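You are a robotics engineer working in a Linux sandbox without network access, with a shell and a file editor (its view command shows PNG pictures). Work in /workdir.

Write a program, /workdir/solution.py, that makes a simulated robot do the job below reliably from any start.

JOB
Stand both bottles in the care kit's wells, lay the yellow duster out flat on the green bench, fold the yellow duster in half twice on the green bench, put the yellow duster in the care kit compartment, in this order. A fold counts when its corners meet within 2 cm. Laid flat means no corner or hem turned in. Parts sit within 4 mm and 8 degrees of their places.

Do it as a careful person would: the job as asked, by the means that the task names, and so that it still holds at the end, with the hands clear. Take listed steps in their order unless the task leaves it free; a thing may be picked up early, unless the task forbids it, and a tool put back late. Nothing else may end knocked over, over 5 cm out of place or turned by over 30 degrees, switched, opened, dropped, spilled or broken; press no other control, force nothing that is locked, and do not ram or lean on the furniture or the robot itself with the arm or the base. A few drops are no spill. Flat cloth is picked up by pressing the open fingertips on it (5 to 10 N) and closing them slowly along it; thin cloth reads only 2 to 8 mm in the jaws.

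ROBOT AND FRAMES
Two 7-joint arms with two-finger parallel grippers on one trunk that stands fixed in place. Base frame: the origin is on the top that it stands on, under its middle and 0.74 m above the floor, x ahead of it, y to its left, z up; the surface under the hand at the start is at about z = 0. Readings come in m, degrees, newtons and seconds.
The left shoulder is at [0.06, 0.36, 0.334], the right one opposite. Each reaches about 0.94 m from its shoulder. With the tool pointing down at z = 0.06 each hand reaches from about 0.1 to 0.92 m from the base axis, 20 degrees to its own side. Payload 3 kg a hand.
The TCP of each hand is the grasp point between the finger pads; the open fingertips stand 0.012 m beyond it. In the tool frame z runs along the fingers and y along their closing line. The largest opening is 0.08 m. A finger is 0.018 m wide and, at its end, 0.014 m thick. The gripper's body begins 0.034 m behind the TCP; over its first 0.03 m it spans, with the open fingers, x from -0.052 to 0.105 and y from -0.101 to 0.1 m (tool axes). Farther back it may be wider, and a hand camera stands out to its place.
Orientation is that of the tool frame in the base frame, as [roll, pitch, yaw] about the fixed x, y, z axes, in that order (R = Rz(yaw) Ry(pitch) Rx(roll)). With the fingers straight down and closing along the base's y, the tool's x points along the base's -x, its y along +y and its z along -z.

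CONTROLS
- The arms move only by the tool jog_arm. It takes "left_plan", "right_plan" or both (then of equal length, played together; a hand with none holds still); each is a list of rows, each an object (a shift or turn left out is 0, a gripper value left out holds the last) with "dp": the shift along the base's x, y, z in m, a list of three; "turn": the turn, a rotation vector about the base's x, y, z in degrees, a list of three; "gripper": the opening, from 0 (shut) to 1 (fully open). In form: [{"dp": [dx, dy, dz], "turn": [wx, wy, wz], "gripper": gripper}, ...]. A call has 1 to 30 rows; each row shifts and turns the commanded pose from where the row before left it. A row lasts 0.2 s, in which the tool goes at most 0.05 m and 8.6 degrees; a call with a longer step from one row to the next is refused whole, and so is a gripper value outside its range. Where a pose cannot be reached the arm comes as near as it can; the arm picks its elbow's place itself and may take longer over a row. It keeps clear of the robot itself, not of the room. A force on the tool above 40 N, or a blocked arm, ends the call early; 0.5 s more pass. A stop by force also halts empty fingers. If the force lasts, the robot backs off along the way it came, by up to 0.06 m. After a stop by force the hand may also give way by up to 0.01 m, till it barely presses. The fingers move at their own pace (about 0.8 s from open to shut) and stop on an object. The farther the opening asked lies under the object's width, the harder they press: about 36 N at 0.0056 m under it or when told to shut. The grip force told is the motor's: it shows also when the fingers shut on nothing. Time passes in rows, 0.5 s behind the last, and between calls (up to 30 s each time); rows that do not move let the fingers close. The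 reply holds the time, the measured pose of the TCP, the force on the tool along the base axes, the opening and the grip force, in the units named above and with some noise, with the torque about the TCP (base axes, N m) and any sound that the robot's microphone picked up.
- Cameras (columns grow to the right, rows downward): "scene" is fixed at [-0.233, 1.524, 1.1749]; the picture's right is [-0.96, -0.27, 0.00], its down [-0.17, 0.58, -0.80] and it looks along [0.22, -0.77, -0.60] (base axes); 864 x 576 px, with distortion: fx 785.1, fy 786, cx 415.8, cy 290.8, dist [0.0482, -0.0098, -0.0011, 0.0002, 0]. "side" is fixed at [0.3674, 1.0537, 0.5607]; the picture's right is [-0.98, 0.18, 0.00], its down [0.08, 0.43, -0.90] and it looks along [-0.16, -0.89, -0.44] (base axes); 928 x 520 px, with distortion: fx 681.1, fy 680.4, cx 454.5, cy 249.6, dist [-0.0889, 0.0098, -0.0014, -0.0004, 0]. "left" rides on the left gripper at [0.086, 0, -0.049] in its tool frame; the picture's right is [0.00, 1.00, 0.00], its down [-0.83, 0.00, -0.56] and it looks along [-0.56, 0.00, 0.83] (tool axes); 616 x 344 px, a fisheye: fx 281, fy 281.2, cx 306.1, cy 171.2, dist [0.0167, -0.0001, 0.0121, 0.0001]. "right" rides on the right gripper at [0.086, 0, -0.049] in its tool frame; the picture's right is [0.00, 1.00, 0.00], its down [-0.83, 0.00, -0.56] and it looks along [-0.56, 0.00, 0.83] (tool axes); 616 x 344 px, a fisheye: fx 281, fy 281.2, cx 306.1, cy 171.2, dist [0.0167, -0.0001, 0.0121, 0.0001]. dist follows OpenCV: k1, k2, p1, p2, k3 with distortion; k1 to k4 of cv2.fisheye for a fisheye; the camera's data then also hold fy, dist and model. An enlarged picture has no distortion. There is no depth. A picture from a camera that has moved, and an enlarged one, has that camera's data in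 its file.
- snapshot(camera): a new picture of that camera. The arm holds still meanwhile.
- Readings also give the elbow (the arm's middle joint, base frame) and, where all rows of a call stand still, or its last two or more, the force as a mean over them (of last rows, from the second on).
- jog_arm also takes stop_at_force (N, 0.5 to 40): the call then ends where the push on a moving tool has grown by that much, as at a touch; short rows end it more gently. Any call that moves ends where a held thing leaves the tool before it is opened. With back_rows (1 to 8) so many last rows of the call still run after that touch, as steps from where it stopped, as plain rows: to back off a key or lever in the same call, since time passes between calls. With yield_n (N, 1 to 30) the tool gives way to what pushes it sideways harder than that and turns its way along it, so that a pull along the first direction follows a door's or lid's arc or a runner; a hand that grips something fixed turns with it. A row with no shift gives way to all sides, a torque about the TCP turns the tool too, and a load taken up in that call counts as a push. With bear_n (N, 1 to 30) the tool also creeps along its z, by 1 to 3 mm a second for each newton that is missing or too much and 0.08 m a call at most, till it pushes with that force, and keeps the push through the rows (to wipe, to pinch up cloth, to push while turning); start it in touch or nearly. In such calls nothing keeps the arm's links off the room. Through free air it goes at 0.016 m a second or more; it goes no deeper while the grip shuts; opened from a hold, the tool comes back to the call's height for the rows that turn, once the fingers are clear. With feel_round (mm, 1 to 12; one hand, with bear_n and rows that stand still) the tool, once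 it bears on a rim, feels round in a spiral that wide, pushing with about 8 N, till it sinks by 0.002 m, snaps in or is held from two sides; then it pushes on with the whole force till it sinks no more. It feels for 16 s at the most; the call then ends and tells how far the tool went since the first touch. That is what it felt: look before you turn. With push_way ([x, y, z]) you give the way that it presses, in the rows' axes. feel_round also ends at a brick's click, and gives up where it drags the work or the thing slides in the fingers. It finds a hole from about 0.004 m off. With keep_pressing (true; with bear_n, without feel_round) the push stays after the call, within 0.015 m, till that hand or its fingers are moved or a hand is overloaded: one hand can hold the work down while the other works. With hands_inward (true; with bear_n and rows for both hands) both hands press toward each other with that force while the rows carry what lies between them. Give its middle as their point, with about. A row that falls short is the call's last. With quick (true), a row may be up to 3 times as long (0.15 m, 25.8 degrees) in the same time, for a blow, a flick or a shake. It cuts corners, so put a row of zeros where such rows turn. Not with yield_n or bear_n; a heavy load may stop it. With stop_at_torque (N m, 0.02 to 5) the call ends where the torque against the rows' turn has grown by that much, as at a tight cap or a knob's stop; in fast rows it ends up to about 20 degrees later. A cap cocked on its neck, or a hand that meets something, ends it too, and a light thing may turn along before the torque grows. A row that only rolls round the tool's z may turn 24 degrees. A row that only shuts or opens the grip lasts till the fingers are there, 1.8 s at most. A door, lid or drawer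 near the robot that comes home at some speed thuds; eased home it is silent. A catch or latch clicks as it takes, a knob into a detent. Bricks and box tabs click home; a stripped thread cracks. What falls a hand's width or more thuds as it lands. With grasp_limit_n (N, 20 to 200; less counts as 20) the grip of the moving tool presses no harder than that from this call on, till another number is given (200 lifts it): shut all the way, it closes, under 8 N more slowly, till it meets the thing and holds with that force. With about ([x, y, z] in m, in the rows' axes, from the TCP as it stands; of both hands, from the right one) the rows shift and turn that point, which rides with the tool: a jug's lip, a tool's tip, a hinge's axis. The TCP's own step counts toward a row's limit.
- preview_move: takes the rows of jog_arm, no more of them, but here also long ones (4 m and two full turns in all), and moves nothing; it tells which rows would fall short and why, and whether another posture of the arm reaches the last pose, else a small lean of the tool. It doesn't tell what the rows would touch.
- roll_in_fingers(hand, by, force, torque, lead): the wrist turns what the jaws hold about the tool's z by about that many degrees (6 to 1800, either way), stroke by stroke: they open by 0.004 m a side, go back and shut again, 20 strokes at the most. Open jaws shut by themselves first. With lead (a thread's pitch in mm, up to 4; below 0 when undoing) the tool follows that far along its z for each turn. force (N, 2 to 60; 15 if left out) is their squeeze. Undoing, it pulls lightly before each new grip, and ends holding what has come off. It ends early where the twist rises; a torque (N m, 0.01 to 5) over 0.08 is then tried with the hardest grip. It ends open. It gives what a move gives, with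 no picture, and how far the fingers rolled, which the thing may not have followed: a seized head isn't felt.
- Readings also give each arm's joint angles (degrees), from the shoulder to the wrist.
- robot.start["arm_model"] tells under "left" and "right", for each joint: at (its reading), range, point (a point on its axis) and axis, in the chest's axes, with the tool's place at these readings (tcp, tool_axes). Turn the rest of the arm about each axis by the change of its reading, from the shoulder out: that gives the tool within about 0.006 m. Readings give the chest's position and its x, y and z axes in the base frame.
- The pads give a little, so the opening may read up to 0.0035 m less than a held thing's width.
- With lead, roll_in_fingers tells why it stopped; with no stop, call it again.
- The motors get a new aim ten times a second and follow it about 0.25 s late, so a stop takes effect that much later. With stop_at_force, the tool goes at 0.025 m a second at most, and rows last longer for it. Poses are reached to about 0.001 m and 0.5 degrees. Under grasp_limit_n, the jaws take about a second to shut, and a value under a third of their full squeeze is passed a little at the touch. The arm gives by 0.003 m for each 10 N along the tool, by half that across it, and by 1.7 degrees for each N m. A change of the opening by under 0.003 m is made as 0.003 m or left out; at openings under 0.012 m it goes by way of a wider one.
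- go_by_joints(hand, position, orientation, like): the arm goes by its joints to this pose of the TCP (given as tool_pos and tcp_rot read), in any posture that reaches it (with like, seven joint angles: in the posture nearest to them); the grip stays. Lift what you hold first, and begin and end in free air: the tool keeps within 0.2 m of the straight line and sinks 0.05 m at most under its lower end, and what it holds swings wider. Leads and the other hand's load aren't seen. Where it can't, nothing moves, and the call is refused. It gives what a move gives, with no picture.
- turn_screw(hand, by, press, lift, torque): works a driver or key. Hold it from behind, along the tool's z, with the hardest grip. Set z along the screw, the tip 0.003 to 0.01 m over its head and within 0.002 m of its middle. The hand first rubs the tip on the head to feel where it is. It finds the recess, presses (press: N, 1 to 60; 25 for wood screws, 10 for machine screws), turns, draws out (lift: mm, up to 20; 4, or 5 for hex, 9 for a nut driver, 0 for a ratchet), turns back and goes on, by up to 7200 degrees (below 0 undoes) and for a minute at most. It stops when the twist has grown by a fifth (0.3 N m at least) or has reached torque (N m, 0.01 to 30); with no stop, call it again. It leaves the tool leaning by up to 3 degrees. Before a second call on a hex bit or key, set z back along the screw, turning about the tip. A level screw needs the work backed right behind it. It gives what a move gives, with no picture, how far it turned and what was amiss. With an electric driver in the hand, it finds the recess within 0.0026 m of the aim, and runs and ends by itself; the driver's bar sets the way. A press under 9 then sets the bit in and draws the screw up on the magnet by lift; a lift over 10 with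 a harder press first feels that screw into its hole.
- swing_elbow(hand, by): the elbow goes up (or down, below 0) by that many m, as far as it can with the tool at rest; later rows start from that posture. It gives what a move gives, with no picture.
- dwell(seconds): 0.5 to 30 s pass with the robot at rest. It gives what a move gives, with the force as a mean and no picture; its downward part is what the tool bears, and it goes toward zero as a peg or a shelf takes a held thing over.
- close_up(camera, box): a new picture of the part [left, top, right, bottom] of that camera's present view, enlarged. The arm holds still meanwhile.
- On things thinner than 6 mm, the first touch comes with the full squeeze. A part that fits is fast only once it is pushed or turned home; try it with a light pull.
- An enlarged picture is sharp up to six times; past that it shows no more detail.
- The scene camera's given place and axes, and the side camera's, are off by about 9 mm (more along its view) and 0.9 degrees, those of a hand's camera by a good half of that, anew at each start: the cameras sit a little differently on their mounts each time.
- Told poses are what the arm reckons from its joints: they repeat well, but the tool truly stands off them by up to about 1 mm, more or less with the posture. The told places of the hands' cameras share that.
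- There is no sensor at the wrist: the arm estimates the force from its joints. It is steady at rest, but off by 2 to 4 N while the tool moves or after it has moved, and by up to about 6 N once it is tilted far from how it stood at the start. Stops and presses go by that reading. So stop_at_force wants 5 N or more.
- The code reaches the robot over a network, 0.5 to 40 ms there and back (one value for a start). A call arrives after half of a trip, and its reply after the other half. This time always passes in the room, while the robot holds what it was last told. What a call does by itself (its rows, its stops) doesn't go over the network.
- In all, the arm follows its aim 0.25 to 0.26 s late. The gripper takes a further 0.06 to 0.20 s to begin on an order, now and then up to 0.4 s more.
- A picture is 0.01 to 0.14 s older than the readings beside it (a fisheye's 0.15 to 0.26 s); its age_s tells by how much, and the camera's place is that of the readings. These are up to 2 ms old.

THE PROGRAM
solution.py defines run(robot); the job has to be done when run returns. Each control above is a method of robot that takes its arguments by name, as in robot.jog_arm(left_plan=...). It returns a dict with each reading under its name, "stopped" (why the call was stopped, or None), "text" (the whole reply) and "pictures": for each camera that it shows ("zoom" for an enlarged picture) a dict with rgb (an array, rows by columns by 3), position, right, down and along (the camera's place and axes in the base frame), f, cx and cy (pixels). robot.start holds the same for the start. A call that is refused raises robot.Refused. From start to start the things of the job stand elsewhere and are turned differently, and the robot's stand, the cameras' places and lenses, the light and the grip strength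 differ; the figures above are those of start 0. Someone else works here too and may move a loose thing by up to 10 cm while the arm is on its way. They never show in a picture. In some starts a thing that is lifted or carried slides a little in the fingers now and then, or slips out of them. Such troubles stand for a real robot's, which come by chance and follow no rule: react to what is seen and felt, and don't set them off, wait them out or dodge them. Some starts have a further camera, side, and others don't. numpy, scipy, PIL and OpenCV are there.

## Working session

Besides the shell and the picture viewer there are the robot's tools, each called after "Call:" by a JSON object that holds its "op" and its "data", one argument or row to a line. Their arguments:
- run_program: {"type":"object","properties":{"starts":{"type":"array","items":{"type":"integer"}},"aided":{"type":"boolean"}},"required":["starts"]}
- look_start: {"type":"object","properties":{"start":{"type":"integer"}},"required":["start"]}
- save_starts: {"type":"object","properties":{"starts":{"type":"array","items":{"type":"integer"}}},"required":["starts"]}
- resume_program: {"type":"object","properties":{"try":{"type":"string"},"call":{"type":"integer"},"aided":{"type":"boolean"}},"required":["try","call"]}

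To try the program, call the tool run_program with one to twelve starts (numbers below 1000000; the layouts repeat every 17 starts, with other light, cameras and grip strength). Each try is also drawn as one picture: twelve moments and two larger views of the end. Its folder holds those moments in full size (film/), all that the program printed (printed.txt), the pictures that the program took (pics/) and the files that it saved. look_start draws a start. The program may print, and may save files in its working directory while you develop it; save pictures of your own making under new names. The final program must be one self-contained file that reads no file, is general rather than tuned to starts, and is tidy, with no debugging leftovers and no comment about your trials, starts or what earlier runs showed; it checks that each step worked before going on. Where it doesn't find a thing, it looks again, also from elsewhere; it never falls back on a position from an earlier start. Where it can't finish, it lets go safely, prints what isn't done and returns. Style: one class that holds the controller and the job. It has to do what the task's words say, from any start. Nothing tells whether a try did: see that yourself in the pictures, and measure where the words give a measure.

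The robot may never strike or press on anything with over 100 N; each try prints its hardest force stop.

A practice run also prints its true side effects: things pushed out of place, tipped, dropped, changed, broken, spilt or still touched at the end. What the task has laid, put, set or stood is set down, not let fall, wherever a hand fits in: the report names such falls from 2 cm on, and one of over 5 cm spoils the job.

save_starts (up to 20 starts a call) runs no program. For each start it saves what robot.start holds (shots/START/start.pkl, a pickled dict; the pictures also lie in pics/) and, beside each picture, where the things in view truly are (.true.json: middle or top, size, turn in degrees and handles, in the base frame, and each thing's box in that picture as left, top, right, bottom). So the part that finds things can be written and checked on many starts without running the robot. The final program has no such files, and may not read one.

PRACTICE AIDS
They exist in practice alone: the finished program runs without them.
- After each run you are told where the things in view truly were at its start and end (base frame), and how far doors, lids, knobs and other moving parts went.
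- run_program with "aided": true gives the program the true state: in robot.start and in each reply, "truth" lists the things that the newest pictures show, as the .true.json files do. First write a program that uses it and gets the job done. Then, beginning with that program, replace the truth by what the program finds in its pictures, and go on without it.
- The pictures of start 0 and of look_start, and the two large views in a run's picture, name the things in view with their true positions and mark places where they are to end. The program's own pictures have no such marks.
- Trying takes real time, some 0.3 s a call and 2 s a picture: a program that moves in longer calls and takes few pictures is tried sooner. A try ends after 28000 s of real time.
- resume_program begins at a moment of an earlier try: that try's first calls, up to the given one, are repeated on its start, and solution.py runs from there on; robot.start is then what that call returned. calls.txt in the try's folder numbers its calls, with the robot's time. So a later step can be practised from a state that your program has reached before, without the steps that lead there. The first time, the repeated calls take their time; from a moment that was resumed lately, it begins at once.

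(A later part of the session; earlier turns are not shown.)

Call:
{"op": "run_program", "data": {
  "starts": [0,1,2,3,4,5,6,7,9,11,14,15],
  "aided": true
}}

```text
start 0: the program crashed; ended at 51 s after 38 calls; force stops 0; side effects: none; picture: runs/011_start0/film.png
truly, at the start (base frame, m): wooden care kit middle [0.361, -0.444, 0.015], turned 8.0 degrees; white polish bottle middle [0.601, -0.467, 0.057], turned -153.0 degrees; yellow oil bottle middle [0.651, -0.308, 0.049], turned -116.0 degrees; yellow duster middle [0.328, 0.271, 0.024], its own corners [[0.287, 0.256, 0.001], [0.364, 0.195, 0.001], [0.307, 0.247, 0.004], [0.271, 0.355, 0.001]], 15% lying open; green bench top [0.338, -0.09, 0.0], turned 90.0 degrees; care kit compartment top [0.33, -0.448, 0.005], turned 8.0 degrees; small enamel tin middle [0.675, 0.3, 0.036], turned -120.0 degrees; hand brush middle [0.67, -0.11, 0.039], turned -86.0 degrees; wood stain tin middle [0.66, 0.41, 0.059], turned -80.0 degrees
truly, at the end (base frame, m): wooden care kit middle [0.361, -0.444, 0.015], turned 8.0 degrees; white polish bottle middle [0.601, -0.467, 0.057], turned -153.0 degrees; yellow oil bottle middle [0.467, -0.477, 0.054], turned -116.0 degrees; yellow duster middle [0.328, 0.271, 0.024], its own corners [[0.287, 0.256, 0.001], [0.364, 0.195, 0.001], [0.307, 0.247, 0.004], [0.271, 0.355, 0.001]], 15% lying open; green bench top [0.338, -0.09, 0.0], turned 90.0 degrees; care kit compartment top [0.33, -0.448, 0.005], turned 8.0 degrees; wood stain tin middle [0.66, 0.41, 0.059], turned -80.0 degrees; small enamel tin middle [0.675, 0.3, 0.036], turned -120.0 degrees; hand brush middle [0.67, -0.11, 0.039], turned -86.0 degrees; black bushing nut middle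 [0.155, 0.625, 0.004], turned 175.0 degrees
Traceback (most recent call last):
  File "solution.py", line 1122, in run
    j.stow_bottle(name)
    ~~~~~~~~~~~~~^^^^^^
  File "solution.py", line 758, in stow_bottle
    self.look_for_bottle(name, last)
    ~~~~~~~~~~~~~~~~~~~~^^^^^^^^^^^^
  File "solution.py", line 746, in look_for_bottle
    views.append(self.look_at(RIGHT, raised(target, 0.05), 0.33, yaw, 360))
                 ~~~~~~~~~~~~^^^^^^^^^^^^^^^^^^^^^^^^^^^^^^^^^^^^^^^^^^^^^
  File "solution.py", line 668, in look_at
    self.travel({hand: poses[np.argmin(cost)], **aside})
    ~~~~~~~~~~~^^^^^^^^^^^^^^^^^^^^^^^^^^^^^^^^^^^^^^^^^
  File "solution.py", line 374, in travel
    raise Trouble('a move fell short: ' + str(self.state['stopped'] or 'out of reach'))
<run_path>.Trouble: a move fell short: out of reach

start 1: the program crashed; ended at 176 s after 90 calls; force stops 3, the hardest at 40 N; side effects: none; picture: runs/011_start1/film.png
truly, at the start (base frame, m): wooden care kit middle [0.456, -0.476, 0.015], turned 3.0 degrees; white polish bottle middle [0.46, -0.298, 0.057], turned -137.0 degrees; yellow oil bottle middle [0.542, -0.187, 0.049], turned -143.0 degrees; yellow duster middle [0.311, 0.356, 0.019], its own corners [[0.286, 0.375, 0.001], [0.286, 0.273, 0.001], [0.266, 0.365, 0.001], [0.304, 0.461, 0.001]], 18% lying open; green bench top [0.288, -0.04, 0.0], turned 90.0 degrees; care kit compartment top [0.424, -0.477, 0.005], turned 3.0 degrees; hand brush middle [0.62, -0.06, 0.039], turned -86.0 degrees; small enamel tin middle [0.625, 0.35, 0.036], turned -120.0 degrees; wood stain tin middle [0.61, 0.46, 0.059], turned -80.0 degrees
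truly, at the end (base frame, m): wooden care kit middle [0.456, -0.475, 0.015], turned 3.0 degrees; white polish bottle middle [0.553, -0.422, 0.062], turned -136.0 degrees; yellow oil bottle middle [0.559, -0.519, 0.054], turned -143.0 degrees; yellow duster middle [0.482, 0.043, 0.005], its own corners [[0.374, 0.005, 0.003], [0.54, -0.168, 0.002], [0.356, 0.051, 0.001], [0.552, 0.193, 0.015]], 42% lying open; green bench top [0.288, -0.04, 0.0], turned 90.0 degrees; care kit compartment top [0.424, -0.477, 0.005], turned 3.0 degrees; hand brush middle [0.62, -0.06, 0.039], turned -85.0 degrees
Traceback (most recent call last):
  File "solution.py", line 1125, in run
    d = j.see_duster(near)
  File "solution.py", line 789, in see_duster
    view = self.look_at(hand, raised(target, 0.0), 0.46 + 0.03 * attempt, 0, 310 + 16 * attempt)
  File "solution.py", line 668, in look_at
    self.travel({hand: poses[np.argmin(cost)], **aside})
    ~~~~~~~~~~~^^^^^^^^^^^^^^^^^^^^^^^^^^^^^^^^^^^^^^^^^
  File "solution.py", line 374, in travel
    raise Trouble('a move fell short: ' + str(self.state['stopped'] or 'out of reach'))
<run_path>.Trouble: a move fell short: stopped in row 14 (right hand): the arm was blocked (forearm on something outside); the commanded pose is now the measured one

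start 2: the program ran to its end; ended at 191 s after 98 calls; force stops 3, the hardest at 40 N; side effects: none; picture: runs/011_start2/film.png
truly, at the start (base frame, m): wooden care kit middle [0.326, -0.388, 0.015], turned 113.0 degrees; white polish bottle middle [0.528, -0.301, 0.057], turned -106.0 degrees; yellow oil bottle middle [0.499, -0.166, 0.049], turned -116.0 degrees; yellow duster middle [0.368, 0.409, 0.023], its own corners [[0.315, 0.41, 0.003], [0.338, 0.305, 0.001], [0.35, 0.443, 0.028], [0.392, 0.513, 0.02]], 18% lying open; green bench top [0.337, 0.01, 0.0], turned 90.0 degrees; care kit compartment top [0.338, -0.418, 0.005], turned 113.0 degrees; small enamel tin middle [0.675, 0.4, 0.036], turned -120.0 degrees; wood stain tin middle [0.66, 0.51, 0.059], turned -80.0 degrees; hand brush middle [0.67, -0.01, 0.039], turned -86.0 degrees
truly, at the end (base frame, m): wooden care kit middle [0.326, -0.389, 0.015], turned 113.0 degrees; white polish bottle middle [0.243, -0.314, 0.062], turned -116.0 degrees; yellow oil bottle middle [0.332, -0.278, 0.054], turned -116.0 degrees; yellow duster middle [0.354, 0.066, 0.005], its own corners [[0.207, 0.197, 0.016], [0.237, -0.074, 0.001], [0.539, -0.055, 0.001], [0.421, 0.144, 0.001]], 68% lying open; green bench top [0.337, 0.01, 0.0], turned 90.0 degrees; care kit compartment top [0.338, -0.418, 0.005], turned 113.0 degrees; hand brush middle [0.669, -0.011, 0.039], turned -82.0 degrees

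start 3: the program crashed; ended at 66 s after 41 calls; force stops 0; side effects: none; picture: runs/011_start3/film.png
truly, at the start (base frame, m): wooden care kit middle [0.281, -0.355, 0.015], turned -6.0 degrees; white polish bottle middle [0.605, -0.42, 0.057], turned -164.0 degrees; yellow oil bottle middle [0.355, -0.187, 0.049], turned -78.0 degrees; yellow duster middle [0.335, 0.238, 0.024], its own corners [[0.282, 0.247, 0.001], [0.31, 0.166, 0.001], [0.289, 0.232, 0.035], [0.322, 0.34, 0.001]], 16% lying open; green bench top [0.338, -0.09, 0.0], turned 90.0 degrees; care kit compartment top [0.249, -0.351, 0.005], turned -6.0 degrees; hand brush middle [0.67, -0.11, 0.039], turned -86.0 degrees; small enamel tin middle [0.675, 0.3, 0.036], turned -120.0 degrees; wood stain tin middle [0.66, 0.41, 0.059], turned -80.0 degrees
truly, at the end (base frame, m): wooden care kit middle [0.281, -0.355, 0.015], turned -6.0 degrees; white polish bottle middle [0.385, -0.318, 0.062], turned -54.0 degrees; yellow oil bottle middle [0.375, -0.413, 0.054], turned -77.0 degrees; yellow duster middle [0.333, 0.244, 0.022], its own corners [[0.275, 0.239, 0.001], [0.313, 0.166, 0.001], [0.291, 0.236, 0.031], [0.297, 0.333, 0.001]], 16% lying open; green bench top [0.338, -0.09, 0.0], turned 90.0 degrees; care kit compartment top [0.249, -0.351, 0.005], turned -6.0 degrees; wood stain tin middle [0.66, 0.41, 0.059], turned -80.0 degrees; black bushing nut middle [0.155, 0.625, 0.004], turned 175.0 degrees; small enamel tin middle [0.675, 0.3, 0.036], turned -120.0 degrees; steel washer middle [0.098, 0.625, 0.009], turned 90.0 degrees; black bushing nut middle [0.155, 0.673, 0.004], turned 158.0 degrees; steel washer middle [0.098, 0.673, 0.009], turned 90.0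 degrees; black bushing nut middle [0.155, 0.721, 0.004], turned 141.0 degrees
Traceback (most recent call last):
  File "solution.py", line 1125, in run
    d = j.see_duster(near)
  File "solution.py", line 789, in see_duster
    view = self.look_at(hand, raised(target, 0.0), 0.46 + 0.03 * attempt, 0, 310 + 16 * attempt)
  File "solution.py", line 668, in look_at
    self.travel({hand: poses[np.argmin(cost)], **aside})
    ~~~~~~~~~~~^^^^^^^^^^^^^^^^^^^^^^^^^^^^^^^^^^^^^^^^^
  File "solution.py", line 372, in travel
    raise Trouble('the arms are in each other\'s way')
<run_path>.Trouble: the arms are in each other's way

start 4: the program ran to its end; ended at 203 s after 97 calls; force stops 2, the hardest at 40 N; side effects: back hand brush tipped; back hand brush was pushed out of place; picture: runs/011_start4/film.png
truly, at the start (base frame, m): wooden care kit middle [0.275, -0.436, 0.015], turned 83.0 degrees; white polish bottle middle [0.466, -0.336, 0.057], turned 36.0 degrees; yellow oil bottle middle [0.59, -0.296, 0.049], turned 164.0 degrees; yellow duster middle [0.403, 0.187, 0.025], its own corners [[0.355, 0.204, 0.003], [0.372, 0.127, 0.001], [0.359, 0.203, 0.041], [0.405, 0.287, 0.004]], 17% lying open; green bench top [0.338, -0.09, 0.0], turned 90.0 degrees; care kit compartment top [0.272, -0.468, 0.005], turned 83.0 degrees; small enamel tin middle [0.675, 0.3, 0.036], turned -120.0 degrees; hand brush middle [0.67, -0.11, 0.039], turned -86.0 degrees; wood stain tin middle [0.66, 0.41, 0.059], turned -80.0 degrees
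truly, at the end (base frame, m): wooden care kit middle [0.275, -0.436, 0.015], turned 83.0 degrees; white polish bottle middle [0.24, -0.33, 0.062], turned 106.0 degrees; yellow oil bottle middle [0.334, -0.342, 0.054], turned -156.0 degrees; yellow duster middle [0.338, 0.032, 0.008], its own corners [[0.271, 0.173, 0.004], [0.267, -0.1, 0.001], [0.322, 0.111, 0.002], [0.503, 0.123, 0.001]], 46% lying open; green bench top [0.338, -0.09, 0.0], turned 90.0 degrees; care kit compartment top [0.272, -0.468, 0.005], turned 83.0 degrees

start 5: the program ran to its end; ended at 215 s after 99 calls; force stops 1, the hardest at 40 N; side effects: none; picture: runs/011_start5/film.png
truly, at the start (base frame, m): wooden care kit middle [0.27, -0.375, 0.015], turned -98.0 degrees; white polish bottle middle [0.496, -0.243, 0.057], turned -149.0 degrees; yellow oil bottle middle [0.595, -0.47, 0.049], turned 140.0 degrees; yellow duster middle [0.327, 0.195, 0.022], its own corners [[0.286, 0.183, 0.001], [0.349, 0.121, 0.001], [0.288, 0.165, 0.001], [0.268, 0.29, 0.007]], 15% lying open; green bench top [0.338, -0.09, 0.0], turned 90.0 degrees; care kit compartment top [0.274, -0.344, 0.005], turned -98.0 degrees; small enamel tin middle [0.675, 0.3, 0.036], turned -120.0 degrees; hand brush middle [0.67, -0.11, 0.039], turned -86.0 degrees; wood stain tin middle [0.66, 0.41, 0.059], turned -80.0 degrees
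truly, at the end (base frame, m): wooden care kit middle [0.27, -0.375, 0.015], turned -98.0 degrees; white polish bottle middle [0.303, -0.48, 0.062], turned -149.0 degrees; yellow oil bottle middle [0.208, -0.468, 0.054], turned 50.0 degrees; yellow duster middle [0.416, 0.28, 0.018], its own corners [[0.354, 0.245, 0.001], [0.424, 0.302, 0.001], [0.384, 0.206, 0.009], [0.385, 0.215, 0.008]], 17% lying open; green bench top [0.338, -0.09, 0.0], turned 90.0 degrees; care kit compartment top [0.274, -0.344, 0.005], turned -98.0 degrees; wood stain tin middle [0.66, 0.41, 0.059], turned -80.0 degrees; small enamel tin middle [0.675, 0.3, 0.036], turned -120.0 degrees

start 6: the program ran to its end; ended at 199 s after 88 calls; force stops 0; side effects: none; picture: runs/011_start6/film.png
truly, at the start (base frame, m): wooden care kit middle [0.294, -0.37, 0.015], turned 178.0 degrees; white polish bottle middle [0.477, -0.383, 0.057], turned -143.0 degrees; yellow oil bottle middle [0.582, -0.387, 0.049], turned -68.0 degrees; yellow duster middle [0.418, 0.183, 0.023], its own corners [[0.384, 0.175, 0.001], [0.431, 0.101, 0.001], [0.401, 0.158, 0.001], [0.364, 0.277, 0.001]], 17% lying open; green bench top [0.337, -0.09, 0.0], turned 90.0 degrees; care kit compartment top [0.325, -0.371, 0.005], turned 178.0 degrees; hand brush middle [0.67, -0.11, 0.039], turned -86.0 degrees; small enamel tin middle [0.675, 0.3, 0.036], turned -120.0 degrees; wood stain tin middle [0.66, 0.41, 0.059], turned -80.0 degrees
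truly, at the end (base frame, m): wooden care kit middle [0.294, -0.37, 0.015], turned 178.0 degrees; white polish bottle middle [0.194, -0.415, 0.062], turned 161.0 degrees; yellow oil bottle middle [0.197, -0.318, 0.054], turned -108.0 degrees; yellow duster middle [0.413, 0.267, 0.026], its own corners [[0.394, 0.248, 0.001], [0.397, 0.231, 0.001], [0.384, 0.239, 0.001], [0.455, 0.308, 0.001]], 13% lying open; green bench top [0.337, -0.09, 0.0], turned 90.0 degrees; care kit compartment top [0.326, -0.371, 0.005], turned 178.0 degrees; hand brush middle [0.67, -0.11, 0.039], turned -86.0 degrees

start 7: the program crashed; ended at 69 s after 41 calls; force stops 1, the hardest at 40 N; side effects: none; picture: runs/011_start7/film.png
truly, at the start (base frame, m): wooden care kit middle [0.307, -0.325, 0.015], turned -65.0 degrees; white polish bottle middle [0.577, -0.214, 0.057], turned -163.0 degrees; yellow oil bottle middle [0.573, -0.353, 0.049], turned 171.0 degrees; yellow duster middle [0.334, 0.277, 0.019], its own corners [[0.307, 0.281, 0.001], [0.352, 0.203, 0.001], [0.302, 0.258, 0.003], [0.289, 0.374, 0.008]], 16% lying open; green bench top [0.338, 0.01, 0.0], turned 90.0 degrees; care kit compartment top [0.294, -0.296, 0.005], turned -65.0 degrees; hand brush middle [0.67, -0.01, 0.039], turned -86.0 degrees; small enamel tin middle [0.675, 0.4, 0.036], turned -120.0 degrees; wood stain tin middle [0.66, 0.51, 0.059], turned -80.0 degrees
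truly, at the end (base frame, m): wooden care kit middle [0.307, -0.325, 0.015], turned -65.0 degrees; white polish bottle middle [0.394, -0.396, 0.062], turned -164.0 degrees; yellow oil bottle middle [0.306, -0.437, 0.054], turned -149.0 degrees; yellow duster middle [0.308, 0.297, 0.017], its own corners [[0.289, 0.291, 0.001], [0.399, 0.229, 0.001], [0.276, 0.234, 0.004], [0.317, 0.385, 0.001]], 17% lying open; green bench top [0.338, 0.01, 0.0], turned 90.0 degrees; care kit compartment top [0.294, -0.296, 0.005], turned -65.0 degrees; small enamel tin middle [0.675, 0.4, 0.036], turned -120.0 degrees; wood stain tin middle [0.66, 0.51, 0.059], turned -80.0 degrees; black bushing nut middle [0.155, 0.725, 0.004], turned 175.0 degrees; steel washer middle [0.098, 0.725, 0.009], turned 90.0 degrees
Traceback (most recent call last):
  File "solution.py", line 1125, in run
    d = j.see_duster(near)
  File "solution.py", line 789, in see_duster
    view = self.look_at(hand, raised(target, 0.0), 0.46 + 0.03 * attempt, 0, 310 + 16 * attempt)
  File "solution.py", line 668, in look_at
    self.travel({hand: poses[np.argmin(cost)], **aside})
    ~~~~~~~~~~~^^^^^^^^^^^^^^^^^^^^^^^^^^^^^^^^^^^^^^^^^
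  File "solution.py", line 372, in travel
    raise Trouble('the arms are in each other\'s way')
<run_path>.Trouble: the arms are in each other's way

start 9: the program ran to its end; ended at 210 s after 98 calls; force stops 0; side effects: none; picture: runs/011_start9/film.png
truly, at the start (base frame, m): wooden care kit middle [0.295, -0.39, 0.015], turned -106.0 degrees; white polish bottle middle [0.41, -0.125, 0.057], turned 71.0 degrees; yellow oil bottle middle [0.55, -0.256, 0.049], turned 116.0 degrees; yellow duster middle [0.292, 0.353, 0.021], its own corners [[0.257, 0.333, 0.001], [0.293, 0.251, 0.001], [0.253, 0.311, 0.001], [0.323, 0.461, 0.001]], 18% lying open; green bench top [0.338, 0.01, 0.0], turned 90.0 degrees; care kit compartment top [0.304, -0.359, 0.005], turned -106.0 degrees; small enamel tin middle [0.675, 0.4, 0.036], turned -120.0 degrees; wood stain tin middle [0.66, 0.51, 0.059], turned -80.0 degrees; hand brush middle [0.67, -0.01, 0.039], turned -86.0 degrees
truly, at the end (base frame, m): wooden care kit middle [0.295, -0.389, 0.015], turned -106.0 degrees; white polish bottle middle [0.314, -0.5, 0.062], turned 71.0 degrees; yellow oil bottle middle [0.222, -0.472, 0.054], turned 66.0 degrees; yellow duster middle [0.415, 0.0, 0.003], its own corners [[0.562, -0.148, 0.001], [0.302, -0.059, 0.001], [0.267, 0.159, 0.001], [0.519, 0.107, 0.019]], 79% lying open; green bench top [0.338, 0.01, 0.0], turned 90.0 degrees; care kit compartment top [0.304, -0.359, 0.005], turned -106.0 degrees; hand brush middle [0.67, -0.01, 0.039], turned -86.0 degrees

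start 11: the program crashed; ended at 45 s after 34 calls; force stops 0; side effects: none; picture: runs/011_start11/film.png
truly, at the start (base frame, m): wooden care kit middle [0.335, -0.44, 0.015], turned 150.0 degrees; white polish bottle middle [0.419, -0.225, 0.057], turned -113.0 degrees; yellow oil bottle middle [0.553, -0.401, 0.049], turned 34.0 degrees; yellow duster middle [0.374, 0.257, 0.019], its own corners [[0.324, 0.234, 0.001], [0.4, 0.189, 0.001], [0.341, 0.219, 0.003], [0.35, 0.347, 0.001]], 17% lying open; green bench top [0.288, -0.04, 0.0], turned 90.0 degrees; care kit compartment top [0.363, -0.456, 0.005], turned 150.0 degrees; hand brush middle [0.62, -0.06, 0.039], turned -86.0 degrees; small enamel tin middle [0.625, 0.35, 0.036], turned -120.0 degrees; wood stain tin middle [0.61, 0.46, 0.059], turned -80.0 degrees
truly, at the end (base frame, m): wooden care kit middle [0.335, -0.44, 0.015], turned 150.0 degrees; white polish bottle middle [0.224, -0.431, 0.062], turned -153.0 degrees; yellow oil bottle middle [0.274, -0.348, 0.054], turned -26.0 degrees; yellow duster middle [0.374, 0.257, 0.019], its own corners [[0.324, 0.234, 0.001], [0.4, 0.189, 0.001], [0.341, 0.219, 0.003], [0.35, 0.347, 0.001]], 17% lying open; green bench top [0.288, -0.04, 0.0], turned 90.0 degrees; care kit compartment top [0.363, -0.456, 0.005], turned 150.0 degrees; small enamel tin middle [0.625, 0.35, 0.036], turned -120.0 degrees; wood stain tin middle [0.61, 0.46, 0.059], turned -80.0 degrees
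Traceback (most recent call last):
  File "solution.py", line 1128, in run
    near = j.open_up(d)
  File "solution.py", line 1056, in open_up
    middle = self.hang_out(spot)
  File "solution.py", line 935, in hang_out
    if not self.pinch(poses, 0.03):
           ~~~~~~~~~~^^^^^^^^^^^^^
  File "solution.py", line 896, in pinch
    self.travel({**goals, **{hand: changed(pose, z=0.06 + clear) for hand, pose in poses.items()}}, 0.13)
    ~~~~~~~~~~~^^^^^^^^^^^^^^^^^^^^^^^^^^^^^^^^^^^^^^^^^^^^^^^^^^^^^^^^^^^^^^^^^^^^^^^^^^^^^^^^^^^^^^^^^^
  File "solution.py", line 372, in travel
    raise Trouble('the arms are in each other\'s way')
<run_path>.Trouble: the arms are in each other's way

start 14: the program crashed; ended at 176 s after 93 calls; force stops 4, the hardest at 40 N; side effects: none; picture: runs/011_start14/film.png
truly, at the start (base frame, m): wooden care kit middle [0.315, -0.371, 0.015], turned 115.0 degrees; white polish bottle middle [0.415, -0.06, 0.057], turned 42.0 degrees; yellow oil bottle middle [0.618, -0.33, 0.049], turned -114.0 degrees; yellow duster middle [0.42, 0.364, 0.02], its own corners [[0.37, 0.372, 0.001], [0.397, 0.276, 0.001], [0.383, 0.342, 0.005], [0.456, 0.484, 0.003]], 19% lying open; green bench top [0.338, 0.01, 0.0], turned 90.0 degrees; care kit compartment top [0.328, -0.4, 0.005], turned 115.0 degrees; hand brush middle [0.67, -0.01, 0.039], turned -86.0 degrees; small enamel tin middle [0.675, 0.4, 0.036], turned -120.0 degrees; wood stain tin middle [0.66, 0.51, 0.059], turned -80.0 degrees
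truly, at the end (base frame, m): wooden care kit middle [0.315, -0.371, 0.015], turned 115.0 degrees; white polish bottle middle [0.228, -0.299, 0.062], turned 42.0 degrees; yellow oil bottle middle [0.316, -0.259, 0.054], turned -155.0 degrees; yellow duster middle [0.387, 0.066, 0.002], its own corners [[0.231, -0.082, 0.001], [0.538, -0.075, 0.012], [0.547, 0.154, 0.003], [0.255, 0.183, 0.001]], 82% lying open; green bench top [0.338, 0.01, 0.0], turned 90.0 degrees; care kit compartment top [0.328, -0.4, 0.005], turned 115.0 degrees; hand brush middle [0.669, -0.011, 0.039], turned -81.0 degrees
Traceback (most recent call last):
  File "solution.py", line 1128, in run
    near = j.open_up(d)
  File "solution.py", line 1042, in open_up
    return self.spread(spots, poses, inward)
           ~~~~~~~~~~~^^^^^^^^^^^^^^^^^^^^^^
  File "solution.py", line 954, in spread
    if not self.pinch(poses, 0.012 if hem is not None else 0.02):
           ~~~~~~~~~~^^^^^^^^^^^^^^^^^^^^^^^^^^^^^^^^^^^^^^^^^^^
  File "solution.py", line 896, in pinch
    self.travel({**goals, **{hand: changed(pose, z=0.06 + clear) for hand, pose in poses.items()}}, 0.13)
    ~~~~~~~~~~~^^^^^^^^^^^^^^^^^^^^^^^^^^^^^^^^^^^^^^^^^^^^^^^^^^^^^^^^^^^^^^^^^^^^^^^^^^^^^^^^^^^^^^^^^^
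  File "solution.py", line 374, in travel
    raise Trouble('a move fell short: ' + str(self.state['stopped'] or 'out of reach'))
<run_path>.Trouble: a move fell short: stopped in row 1 (right hand): the arm was blocked (forearm on something outside); the commanded pose is now the measured one

start 15: the program ran to its end; ended at 233 s after 109 calls; force stops 0; side effects: back hand brush tipped; back hand brush was pushed out of place; picture: runs/011_start15/film.png
truly, at the start (base frame, m): wooden care kit middle [0.435, -0.181, 0.015], turned -95.0 degrees; white polish bottle middle [0.501, -0.388, 0.057], turned -178.0 degrees; yellow oil bottle middle [0.265, -0.373, 0.049], turned -103.0 degrees; yellow duster middle [0.431, 0.346, 0.022], its own corners [[0.403, 0.313, 0.001], [0.473, 0.254, 0.001], [0.405, 0.3, 0.001], [0.42, 0.479, 0.001]], 19% lying open; green bench top [0.337, 0.01, 0.0], turned 90.0 degrees; care kit compartment top [0.437, -0.149, 0.005], turned -95.0 degrees; small enamel tin middle [0.675, 0.4, 0.036], turned -120.0 degrees; hand brush middle [0.67, -0.01, 0.039], turned -86.0 degrees; wood stain tin middle [0.66, 0.51, 0.059], turned -80.0 degrees
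truly, at the end (base frame, m): wooden care kit middle [0.435, -0.18, 0.015], turned -95.0 degrees; white polish bottle middle [0.475, -0.283, 0.062], turned -172.0 degrees; yellow oil bottle middle [0.38, -0.276, 0.054], turned -105.0 degrees; yellow duster middle [0.488, 0.18, 0.007], its own corners [[0.337, 0.198, 0.002], [0.558, 0.014, 0.011], [0.375, 0.173, 0.003], [0.561, 0.365, 0.001]], 44% lying open; green bench top [0.337, 0.01, 0.0], turned 90.0 degrees; care kit compartment top [0.438, -0.148, 0.005], turned -95.0 degrees; small enamel tin middle [0.675, 0.4, 0.036], turned -120.0 degrees
```

```bash
cd /workdir; for s in 0 1 2 3 4 5; do echo "=== $s"; grep -E 'RES|!!' runs/011_start$s/log.txt | grep -v 'RES first\|RES check' | cut -c1-260; done
```

```text
=== 0
RES variant {'mode': 'along', 'w': 0.036, 'b': 0.005, 'c': 0.009, 'rz': 0.005, 'ro': 0.03, 'sweep': 0.0, 'press': 0.0015, 'known': False}
  !! stopped in row 7 (right hand): the force on the tool changed by as much as was asked; the commanded pose now lies on the row's line, as far along as the tool got [] q=[7.7, -35.5, -12.6, 148.7, -7.9, 76.4, 0.6] [-38.4, 9.1, 28.4, 152.7, 70.9, 6.3, -101.0]
  !! None ['left hand out of reach, approached as far as the arm can: row 6 (row 6: joint 6, 7 at its end (1 is at the shoulder); short by 0.013 m and 2.0 degrees)'] q=[18.1, 12.0, -39.2, 126.6, -145.2, -32.5, 118.6] [-46.1, -27.3, 59.5, 130.2, 35.9, 83.5, 11.
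=== 1
RES variant {'mode': 'along', 'w': 0.036, 'b': 0.005, 'c': 0.009, 'rz': 0.0005, 'ro': 0.04, 'sweep': 0.0, 'press': 0.0015, 'known': False}
  !! stopped in row 7 (right hand): the force on the tool changed by as much as was asked; the commanded pose now lies on the row's line, as far along as the tool got [] q=[6.3, -35.6, -11.4, 148.8, -7.3, 76.3, 0.2] [-12.6, 19.1, -4.7, 132.8, 3.0, 28.1, 10.5]
  !! stopped in row 7 (right hand): the force on the tool changed by as much as was asked; the commanded pose now lies on the row's line, as far along as the tool got [] q=[6.3, -35.6, -11.4, 148.8, -7.3, 76.3, 0.2] [-5.9, 13.6, -1.1, 138.0, 0.8, 28.7, 22.2]
RES note 1 hang 0.189 0.18 call 34 rt 99
  !! stopped in row 9 (left hand): the force on the tool changed by as much as was asked; the commanded pose now lies on the row's line, as far along as the tool got [] q=[-5.0, 15.3, -13.3, 160.7, 21.2, 25.1, -4.4] [-3.8, -35.0, -2.5, 149.0, -2.5, 75.9, -4.8]
RES pinch {'left': (0.0022, array([ 0.323,  0.462, 34.684, 20.   ,  0.05 ]))}
RES note 2 hem 0.408 0.38 call 44 rt 186
  !! stopped in row 4 (right hand): the force on the tool changed by as much as was asked; the commanded pose now lies on the row's line, as far along as the tool got [] q=[14.3, 21.1, 5.3, 154.0, -24.1, 1.4, 4.9] [25.3, 33.3, 14.7, 128.1, -21.8, 20.8, 56.8]
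  !! stopped in row 4 (left hand): the force on the tool changed by as much as was asked; the commanded pose now lies on the row's line, as far along as the tool got [] q=[15.2, 22.5, 4.3, 153.4, -24.4, 0.5, 5.1] [25.4, 33.3, 14.7, 128.0, -21.8, 21.0, 56.8]
RES pinch {'right': (0.0032, array([0.449, 0.001, 1.533, 0.   , 0.036])), 'left': (0.0029, array([  0.423,   0.187, -38.562,  -4.   ,   0.045]))}
  !! stopped in row 3 (left hand): the force on the tool changed by as much as was asked; the commanded pose now lies on the row's line, as far along as the tool got [] q=[25.9, -57.8, 28.1, 160.2, 25.0, 75.3, -11.3] [32.5, -46.8, 26.9, 155.4, 21.1, 69.0, 50.4
RES stretch 0.188 0.192
RES note 3 hang 0.42 0.38 call 57 rt 293
  !! stopped in row 8 (left hand): the force on the tool changed by as much as was asked; the commanded pose now lies on the row's line, as far along as the tool got [] q=[17.0, 45.2, 25.7, 108.1, -33.6, 34.9, 19.4] [-8.3, -35.1, 1.7, 149.1, 0.0, 75.8, -6.9]
RES pinch {'left': (0.0038, array([  0.511,  -0.059, -45.039,   0.   ,   0.05 ]))}
RES note 4 hang 0.322 0.29 call 66 rt 378
  !! stopped in row 9 (left hand): the force on the tool changed by as much as was asked; the commanded pose now lies on the row's line, as far along as the tool got [] q=[-5.5, 38.0, 30.5, 127.2, -45.6, 26.0, 8.0] [-8.3, -35.1, 1.7, 149.1, 0.0, 75.8, -6.8]
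  !! stopped in row 3 (left hand): the force on the tool passed its limit at 40 N (the readings are from after the stop); the commanded pose is now the measured one [] q=[-5.6, 38.0, 30.7, 127.3, -45.6, 26.0, 7.6] [-8.3, -35.1, 1.7, 149.1, 0.0, 75.8, -6.8]
  !! stopped in row 2 (left hand): the force on the tool passed its limit at 40 N (the readings are from after the stop); the commanded pose is now the measured one [] q=[-5.6, 37.9, 30.7, 127.6, -45.4, 25.9, 7.8] [-8.3, -35.1, 1.7, 149.1, 0.0, 75.8, -6.8]
RES pinch {'left': (0.0128, array([  0.509,   0.098, -54.125,   0.   ,   0.05 ]))}
RES note 5 tips 0.368 0.34 call 77 rt 468
  !! stopped in row 6 (right hand): the force on the tool changed by as much as was asked; the commanded pose now lies on the row's line, as far along as the tool got [] q=[-45.1, 21.7, 45.6, 156.7, -65.0, 25.2, -2.0] [29.4, 28.7, 12.0, 138.1, -21.8, 14.9, -20
  !! stopped in row 6 (left hand): the force on the tool changed by as much as was asked; the commanded pose now lies on the row's line, as far along as the tool got [] q=[-41.6, 25.6, 41.0, 154.7, -70.9, 25.4, 2.4] [29.3, 28.7, 12.1, 138.1, -21.7, 15.0, -21.0
  !! stopped in row 6 (left hand): the force on the tool passed its limit at 40 N (the readings are from after the stop); the commanded pose is now the measured one [] q=[-41.3, 25.5, 40.8, 154.7, -71.3, 25.4, 2.7] [29.7, 28.6, 11.5, 138.3, -22.2, 14.7, -20.6]
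RES pinch {'right': (0.0019, array([ 0.397, -0.023, 82.046,  0.   ,  0.05 ])), 'left': (0.0048, array([  0.386,   0.295, -64.348,   8.   ,   0.05 ]))}
RES stretch 0.318 0.378
  !! stopped in row 14 (right hand): the arm was blocked (forearm on something outside); the commanded pose is now the measured one ['the right forearm leant on something, up to 30 N'] q=[-44.5, 32.8, 94.0, 111.2, -16.1, 88.8, 50.3] [-135.7, 46.2, 138.8, 151.3
=== 2
RES variant {'mode': 'along', 'w': 0.036, 'b': 0.005, 'c': 0.009, 'rz': 0.003, 'ro': 0.03, 'sweep': 0.04, 'press': 0.0015, 'known': False}
  !! stopped in row 7 (right hand): the force on the tool changed by as much as was asked; the commanded pose now lies on the row's line, as far along as the tool got [] q=[0.2, -35.0, -5.9, 148.8, -4.4, 76.1, -3.0] [9.4, -4.1, 5.7, 163.8, 8.4, 40.1, 7.9]
  !! stopped in row 7 (right hand): the force on the tool changed by as much as was asked; the commanded pose now lies on the row's line, as far along as the tool got [] q=[0.2, -35.0, -5.9, 148.8, -4.4, 76.1, -3.0] [17.1, -1.5, 11.4, 162.9, -17.4, 67.5, -8.0]
RES note 1 hang 0.178 0.18 call 34 rt 103
  !! stopped in row 9 (left hand): the force on the tool changed by as much as was asked; the commanded pose now lies on the row's line, as far along as the tool got [] q=[-22.6, 20.9, -0.1, 155.9, 3.4, 3.1, 68.8] [-0.7, -35.0, -5.4, 148.9, -3.7, 76.0, -3.3]
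RES pinch {'left': (0.0032, array([ 0.41 ,  0.512, 94.894,  0.   ,  0.05 ]))}
  !! None ["left hand out of reach, approached as far as the arm can: row 21 (row 21: the arm would meet the robot's body; short by 0.015 m and 0.0 degrees)"] q=[-52.7, -62.2, 70.4, 94.6, 59.6, 105.3, 118.9] [-0.7, -35.0, -5.4, 148.9, -3.7, 76.0, -3.3]
  !! None ["left hand out of reach, approached as far as the arm can: row 1 (row 1: the arm would meet the robot's body; short by 0.03 m and 0.0 degrees)"] q=[-51.9, -62.9, 70.9, 96.4, 60.1, 104.0, 118.4] [-0.7, -35.0, -5.4, 148.9, -3.7, 76.0, -3.3]
RES note 2 hang 0.178 0.15 call 43 rt 208
  !! stopped in row 9 (left hand): the force on the tool changed by as much as was asked; the commanded pose now lies on the row's line, as far along as the tool got [] q=[-62.8, -49.5, 133.3, 121.0, 62.7, 38.5, -5.6] [-0.7, -35.0, -5.4, 148.9, -3.7, 76.0, -3.
  !! stopped in row 6 (left hand): the force on the tool passed its limit at 40 N (the readings are from after the stop); the commanded pose is now the measured one [] q=[-62.8, -49.6, 133.3, 121.0, 62.7, 38.6, -5.5] [-0.7, -35.0, -5.4, 148.9, -3.7, 76.0, -3.3
RES pinch {'left': (0.0046, array([  0.275,  -0.138, -31.615,   0.   ,   0.05 ]))}
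RES note 3 tips 0.262 0.26 call 53 rt 281
  !! stopped in row 6 (right hand): the force on the tool changed by as much as was asked; the commanded pose now lies on the row's line, as far along as the tool got [] q=[-96.6, -39.4, 120.3, 151.5, 80.8, 33.7, 38.9] [32.7, 35.5, 10.1, 122.8, -14.2, 23.0, -4
  !! stopped in row 6 (left hand): the force on the tool passed its limit at 40 N (the readings are from after the stop); the commanded pose is now the measured one [] q=[-100.0, -42.6, 124.8, 149.5, 85.8, 33.9, 35.8] [32.7, 35.4, 10.1, 122.8, -14.2, 23.0, -48
  !! stopped in row 4 (left hand): the force on the tool passed its limit at 40 N (the readings are from after the stop); the commanded pose is now the measured one [] q=[-99.8, -42.5, 124.8, 149.7, 86.0, 33.8, 35.4] [32.8, 35.3, 10.1, 123.2, -14.6, 22.6, -49.
RES pinch {'right': (0.0037, array([  0.457,   0.029, 103.369,   0.   ,   0.05 ])), 'left': (0.003, array([ 0.424,  0.317, 87.16 ,  0.   ,  0.05 ]))}
RES stretch 0.29 0.35
RES note 4 hem 0.453 0.43 call 67 rt 393
  !! stopped in row 4 (left hand): the force on the tool changed by as much as was asked; the commanded pose now lies on the row's line, as far along as the tool got [] q=[-63.8, -52.4, 122.9, 133.9, 77.8, 43.0, 43.8] [18.1, 30.2, 6.6, 130.7, -9.5, 19.7, 13.9]
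  !! stopped in row 4 (right hand): the force on the tool changed by as much as was asked; the commanded pose now lies on the row's line, as far along as the tool got [] q=[-63.8, -52.3, 122.9, 133.9, 77.7, 43.0, 43.8] [18.3, 31.5, 6.3, 130.2, -9.7, 18.7, 14.1
RES pinch {'left': (0.0, array([ 0.361,  0.007, 44.746,  0.   ,  0.036])), 'right': (0.0037, array([ 0.529, -0.131, 19.079,  0.   ,  0.045]))}
RES note 5 hem 0.474 0.44 call 76 rt 457
  !! stopped in row 4 (left hand): the force on the tool changed by as much as was asked; the commanded pose now lies on the row's line, as far along as the tool got [] q=[-65.7, -50.8, 125.0, 132.5, 75.5, 40.9, 41.5] [16.2, 30.5, 4.4, 130.0, -6.7, 19.7, -21.3
  !! stopped in row 4 (right hand): the force on the tool changed by as much as was asked; the commanded pose now lies on the row's line, as far along as the tool got [] q=[-65.7, -50.7, 124.9, 132.6, 75.4, 40.9, 41.6] [16.3, 32.0, 4.3, 129.4, -6.8, 18.8, -21.
RES pinch {'left': (0.0, array([ 0.363, -0.005, 40.519,  0.   ,  0.036])), 'right': (0.0037, array([ 0.549, -0.166, 47.699,  0.   ,  0.045]))}
RES note 6 hem 0.476 0.44 call 85 rt 507
  !! stopped in row 4 (right hand): the force on the tool changed by as much as was asked; the commanded pose now lies on the row's line, as far along as the tool got [] q=[-14.3, 35.0, 32.0, 130.6, -44.8, 25.6, 42.4] [38.7, 28.3, 7.7, 138.0, -14.8, 14.3, 97.6
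  !! stopped in row 4 (left hand): the force on the tool changed by as much as was asked; the commanded pose now lies on the row's line, as far along as the tool got [] q=[-13.1, 36.3, 30.6, 129.8, -45.8, 24.9, 43.0] [38.6, 28.3, 7.8, 138.1, -14.8, 14.3, 97.6]
RES pinch {'right': (0.0018, array([  0.375,   0.001, -37.711,   0.   ,   0.036])), 'left': (0.0039, array([  0.526,   0.16 , -12.397,   0.   ,   0.045]))}
  !! stopped in row 5 (left hand): the force on the tool changed by as much as was asked; the commanded pose now lies on the row's line, as far along as the tool got [] q=[-31.1, 4.6, 55.5, 114.9, -4.0, 62.4, 56.9] [21.0, 6.3, 7.0, 109.9, -0.4, 63.7, 21.1]
RES stretch 0.219 0.227
RES note 7 end 0.738 0.68 call 98 rt 605
=== 3
RES variant {'mode': 'across', 'w': 0.03, 'b': 0.003, 'c': 0.009, 'rz': 0.005, 'ro': 0.03, 'sweep': 0.0, 'press': 0.0015, 'known': False}
  !! stopped in row 7 (right hand): the force on the tool changed by as much as was asked; the commanded pose now lies on the row's line, as far along as the tool got [] q=[8.0, -35.6, -12.9, 148.6, -8.1, 76.7, 0.8] [-5.9, -3.3, -3.8, 164.3, -4.0, 29.0, -6.1]
  !! stopped in row 7 (right hand): the force on the tool changed by as much as was asked; the commanded pose now lies on the row's line, as far along as the tool got [] q=[8.0, -35.6, -12.8, 148.6, -8.1, 76.7, 0.8] [-2.8, -5.4, 9.2, 163.3, 13.3, 31.0, -155.4]
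RES note 1 hang 0.178 0.16 call 34 rt 104
  !! stopped in row 9 (right hand): the force on the tool changed by as much as was asked; the commanded pose now lies on the row's line, as far along as the tool got [] q=[7.2, -35.5, -12.1, 148.6, -7.7, 76.6, 0.4] [-85.5, -68.6, 141.6, 69.8, 44.0, 56.3, -31.
RES pinch {'right': (0.0038, array([ 0.327,  0.333, 80.771,  0.   ,  0.05 ]))}
  !! None ['right hand out of reach, approached as far as the arm can: row 2 (row 2: the arm would meet the other arm; short by 0.017 m and 0.0 degrees)'] q=[7.2, -35.5, -12.1, 148.6, -7.7, 76.6, 0.4] [-82.4, -60.9, 137.5, 74.1, 42.6, 60.7, -31.3]
  !! None ['right hand out of reach, approached as far as the arm can: row 5 (row 5: the arm would meet the other arm; short by 0.013 m and 0.0 degrees)'] q=[7.2, -35.5, -12.1, 148.6, -7.7, 76.6, 0.4] [-83.1, -61.4, 138.6, 73.8, 42.0, 60.1, -30.9]
=== 4
RES variant {'mode': 'across', 'w': 0.03, 'b': 0.003, 'c': 0.009, 'rz': 0.003, 'ro': 0.03, 'sweep': 0.04, 'press': 0.0015, 'known': False}
  !! stopped in row 7 (right hand): the force on the tool changed by as much as was asked; the commanded pose now lies on the row's line, as far along as the tool got [] q=[9.1, -35.6, -13.9, 148.7, -8.6, 76.6, 1.3] [-10.3, -2.4, 5.0, 162.8, 29.6, 46.1, 18.9]
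  !! stopped in row 7 (right hand): the force on the tool changed by as much as was asked; the commanded pose now lies on the row's line, as far along as the tool got [] q=[9.1, -35.6, -13.8, 148.7, -8.6, 76.6, 1.3] [0.1, -0.5, 13.7, 161.5, -4.8, 68.7, -2.4]
RES note 1 hang 0.173 0.17 call 34 rt 102
  !! stopped in row 9 (left hand): the force on the tool passed its limit at 40 N (the readings are from after the stop); the commanded pose is now the measured one [] q=[10.9, 22.7, 0.3, 151.5, -0.4, 6.0, 54.4] [-8.4, -34.8, 1.9, 148.9, -0.4, 76.0, -6.7]
RES pinch {'left': (0.0107, array([ 0.457,  0.28 , 42.904,  0.   ,  0.05 ]))}
RES note 2 tips 0.294 0.29 call 44 rt 185
  !! stopped in row 6 (right hand): the force on the tool changed by as much as was asked; the commanded pose now lies on the row's line, as far along as the tool got [] q=[10.6, 13.9, -0.4, 159.9, -38.0, 11.7, -28.9] [25.3, 31.9, 13.7, 131.2, -22.3, 19.2, 104
  !! stopped in row 6 (left hand): the force on the tool passed its limit at 40 N (the readings are from after the stop); the commanded pose is now the measured one [] q=[13.5, 18.5, -4.1, 158.0, -42.6, 8.8, -24.8] [25.3, 31.8, 13.7, 131.2, -22.3, 19.3, 104.0]
RES pinch {'right': (0.0036, array([  0.44 ,  -0.017, -45.557,   0.   ,   0.05 ])), 'left': (0.0034, array([  0.389,   0.274, -76.789,   8.   ,   0.05 ]))}
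RES stretch 0.296 0.356
RES note 3 hem 0.561 0.52 call 57 rt 280
  !! stopped in row 4 (left hand): the force on the tool changed by as much as was asked; the commanded pose now lies on the row's line, as far along as the tool got [] q=[26.4, 29.2, 18.0, 138.6, -33.7, 15.9, 41.1] [15.9, 31.2, 5.4, 128.4, -7.7, 20.6, -24.4]
  !! stopped in row 4 (right hand): the force on the tool changed by as much as was asked; the commanded pose now lies on the row's line, as far along as the tool got [] q=[26.4, 29.2, 18.0, 138.7, -33.7, 15.9, 41.1] [16.0, 32.7, 5.3, 127.8, -7.9, 19.8, -24.4]
RES pinch {'left': (0.0, array([  0.36 ,  -0.   , -33.718,   0.   ,   0.03 ])), 'right': (0.0024, array([ 0.553, -0.158, 52.172,  0.   ,  0.045]))}
RES note 4 hem 0.558 0.52 call 66 rt 340
  !! stopped in row 4 (left hand): the force on the tool changed by as much as was asked; the commanded pose now lies on the row's line, as far along as the tool got [] q=[27.2, 30.7, 19.1, 135.7, -33.1, 17.9, 49.9] [16.3, 31.0, 6.0, 129.4, -9.5, 20.0, -25.9]
  !! stopped in row 4 (right hand): the force on the tool changed by as much as was asked; the commanded pose now lies on the row's line, as far along as the tool got [] q=[27.1, 30.7, 19.1, 135.7, -33.1, 17.9, 49.9] [16.4, 32.2, 5.9, 128.8, -9.7, 19.3, -25.8]
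RES pinch {'left': (0.0024, array([  0.361,  -0.018, -25.924,   0.   ,   0.03 ])), 'right': (0.0029, array([ 0.545, -0.148, 56.208,  0.   ,  0.045]))}
  !! stopped in row 11 (left hand): the force on the tool changed by as much as was asked; the commanded pose now lies on the row's line, as far along as the tool got [] q=[-2.1, 0.4, 21.4, 117.5, -0.1, 61.9, -61.0] [17.1, 6.4, 10.6, 110.2, -1.0, 63.6, 26.3]
RES stretch 0.225 0.27
RES note 5 corners 0.56 0.52 call 79 rt 484
  !! stopped in row 4 (left hand): the force on the tool changed by as much as was asked; the commanded pose now lies on the row's line, as far along as the tool got [] q=[16.8, 34.2, 12.6, 126.2, -19.2, 21.3, 28.3] [29.6, 39.5, 35.0, 124.7, -46.4, 29.6, 101.0
  !! stopped in row 4 (right hand): the force on the tool changed by as much as was asked; the commanded pose now lies on the row's line, as far along as the tool got [] q=[16.8, 34.1, 12.6, 126.2, -19.2, 21.4, 28.3] [30.8, 40.5, 33.8, 124.0, -47.2, 29.1, 101.
RES pinch {'left': (0.0, array([  0.519,   0.077, -16.939,   0.   ,   0.03 ])), 'right': (0.003, array([ 0.254,  0.139, -0.974,  0.   ,  0.03 ]))}
RES note 6 hem 0.56 0.51 call 88 rt 549
  !! stopped in row 4 (right hand): the force on the tool changed by as much as was asked; the commanded pose now lies on the row's line, as far along as the tool got [] q=[20.0, 14.7, 18.9, 160.5, -36.5, 19.4, 2.4] [20.6, 47.4, 23.9, 103.6, -30.6, 35.5, 77.5]
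  !! stopped in row 4 (left hand): the force on the tool changed by as much as was asked; the commanded pose now lies on the row's line, as far along as the tool got [] q=[21.5, 17.1, 16.6, 159.5, -39.7, 18.3, 4.8] [20.6, 47.4, 23.9, 103.6, -30.6, 35.5, 77.5]
RES pinch {'right': (0.0, array([  0.517,   0.083, -14.358,   0.   ,   0.03 ])), 'left': (0.0034, array([  0.28 ,   0.142, -72.606,  12.   ,   0.045]))}
RES note 7 end 0.506 0.46 call 97 rt 609
=== 5
RES variant {'mode': 'diag', 'w': 0.034, 'b': 0.005, 'c': 0.0, 'rz': 0.003, 'ro': 0.03, 'sweep': 0.04, 'press': 0.0015, 'known': False}
  !! stopped in row 7 (right hand): the force on the tool changed by as much as was asked; the commanded pose now lies on the row's line, as far along as the tool got [] q=[8.4, -35.7, -13.2, 148.7, -8.4, 76.7, 0.9] [-10.5, 1.0, -10.8, 163.7, -17.8, 64.2, -6.5
  !! stopped in row 7 (right hand): the force on the tool changed by as much as was asked; the commanded pose now lies on the row's line, as far along as the tool got [] q=[8.4, -35.7, -13.2, 148.7, -8.4, 76.7, 0.9] [-9.2, -5.7, -8.7, 162.7, -24.7, 50.3, -17.1
RES note 1 hang 0.156 0.15 call 34 rt 106
  !! stopped in row 9 (right hand): the force on the tool changed by as much as was asked; the commanded pose now lies on the row's line, as far along as the tool got [] q=[7.6, -35.6, -12.5, 148.7, -8.0, 76.5, 0.3] [48.8, 54.2, 25.3, 90.3, -31.0, 42.8, 101.8]
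RES pinch {'right': (0.0043, array([  0.289,   0.287, -13.81 ,   0.   ,   0.05 ]))}
  !! None ['right hand out of reach, approached as far as the arm can: row 12 (row 12: the arm would meet the other arm; short by 0.042 m and 5.0 degrees)'] q=[7.6, -35.6, -12.5, 148.8, -8.0, 76.5, 0.3] [30.6, 15.3, 36.8, 91.0, -12.6, 73.8, 83.5]
  !! stopped in row 2 (left hand): the force on the tool passed its limit at 40 N (the readings are from after the stop) (hand on the other arm); the commanded pose is now the measured one [] q=[7.6, -35.6, -12.5, 148.7, -7.9, 76.6, 0.4] [30.5, 15.2, 36.7, 92.
RES note 2 hang 0.199 0.19 call 43 rt 199
  !! stopped in row 9 (right hand): the force on the tool changed by as much as was asked; the commanded pose now lies on the row's line, as far along as the tool got [] q=[7.2, -35.4, -12.1, 148.6, -7.8, 76.7, 0.1] [47.7, 32.5, 13.3, 129.4, -21.7, 20.1, 19.4]
RES pinch {'right': (0.0047, array([ 0.291,  0.109, 60.153,  0.   ,  0.05 ]))}
  !! None ['right hand out of reach, approached as far as the arm can: row 14 (row 14: the arm would meet the other arm; short by 0.04 m and 2.0 degrees)'] q=[7.2, -35.4, -12.1, 148.6, -7.8, 76.7, 0.1] [39.0, 16.7, 25.8, 86.2, -8.0, 69.6, 5.5]
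RES note 3 hang 0.162 0.16 call 54 rt 287
  !! stopped in row 9 (left hand): the force on the tool changed by as much as was asked; the commanded pose now lies on the row's line, as far along as the tool got [] q=[16.6, 20.5, 4.5, 155.2, -16.9, 5.1, 97.9] [3.5, -35.4, -8.8, 148.8, -5.8, 76.3, -1.8]
  !! stopped in row 5 (left hand): the held thing left the tool; the commanded pose is now the measured one [] q=[18.0, 20.6, 3.2, 155.9, -17.0, 3.5, 99.0] [3.5, -35.4, -8.8, 148.8, -5.8, 76.3, -1.8]
RES pinch {'left': (0.007, array([ 0.405,  0.198, 60.67 ,  0.   ,  0.05 ]))}
RES note 4 hang 0.238 0.23 call 66 rt 391
  !! stopped in row 9 (left hand): the force on the tool changed by as much as was asked; the commanded pose now lies on the row's line, as far along as the tool got [] q=[33.9, 28.5, -9.9, 138.2, 20.1, 14.4, -22.5] [3.5, -35.4, -8.8, 148.9, -5.8, 76.3, -1.8]
RES pinch {'left': (0.002, array([  0.507,   0.192, -27.988,   0.   ,   0.05 ]))}
RES note 5 hem 0.344 0.33 call 75 rt 469
  !! stopped in row 4 (right hand): the force on the tool changed by as much as was asked; the commanded pose now lies on the row's line, as far along as the tool got [] q=[52.3, 20.7, -11.5, 158.0, -22.3, -6.2, 33.0] [51.4, 22.4, -0.1, 148.6, 39.7, 12.6, -135
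  !! stopped in row 4 (left hand): the force on the tool changed by as much as was asked; the commanded pose now lies on the row's line, as far along as the tool got [] q=[53.2, 22.4, -12.2, 157.3, -21.9, -7.3, 33.1] [51.4, 22.4, -0.2, 148.6, 39.6, 12.7, -135.
RES pinch {'right': (0.0023, array([  0.334,  -0.063, 146.824,  -8.   ,   0.034])), 'left': (0.0025, array([  0.337,   0.088, -31.21 ,  -8.   ,   0.045]))}
  !! stopped in row 10 (left hand): the force on the tool changed by as much as was asked; the commanded pose now lies on the row's line, as far along as the tool got [] q=[-55.1, 35.1, 91.4, 112.4, -37.0, 72.3, 19.0] [56.1, 10.3, -27.1, 106.2, 5.6, 64.4, -121
RES stretch 0.151 0.188
RES note 6 hang 0.35 0.32 call 88 rt 605
  !! stopped in row 9 (right hand): the force on the tool changed by as much as was asked; the commanded pose now lies on the row's line, as far along as the tool got [] q=[-4.4, -34.5, -2.2, 148.8, -2.5, 75.9, -5.0] [58.5, 21.1, 0.3, 155.5, -7.2, 3.4, -14.2]
RES pinch {'right': (0.0034, array([ 0.252, -0.028, 80.297,  0.   ,  0.05 ]))}
  !! None ['right hand out of reach, approached as far as the arm can: row 16 (row 16: the arm would meet the other arm; short by 0.035 m and 1.0 degrees)'] q=[-4.4, -34.5, -2.2, 148.8, -2.5, 75.9, -5.0] [52.4, 17.1, 11.8, 83.5, -8.6, 71.3, -14.8]
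RES note 7 end 0.172 0.17 call 99 rt 691
```

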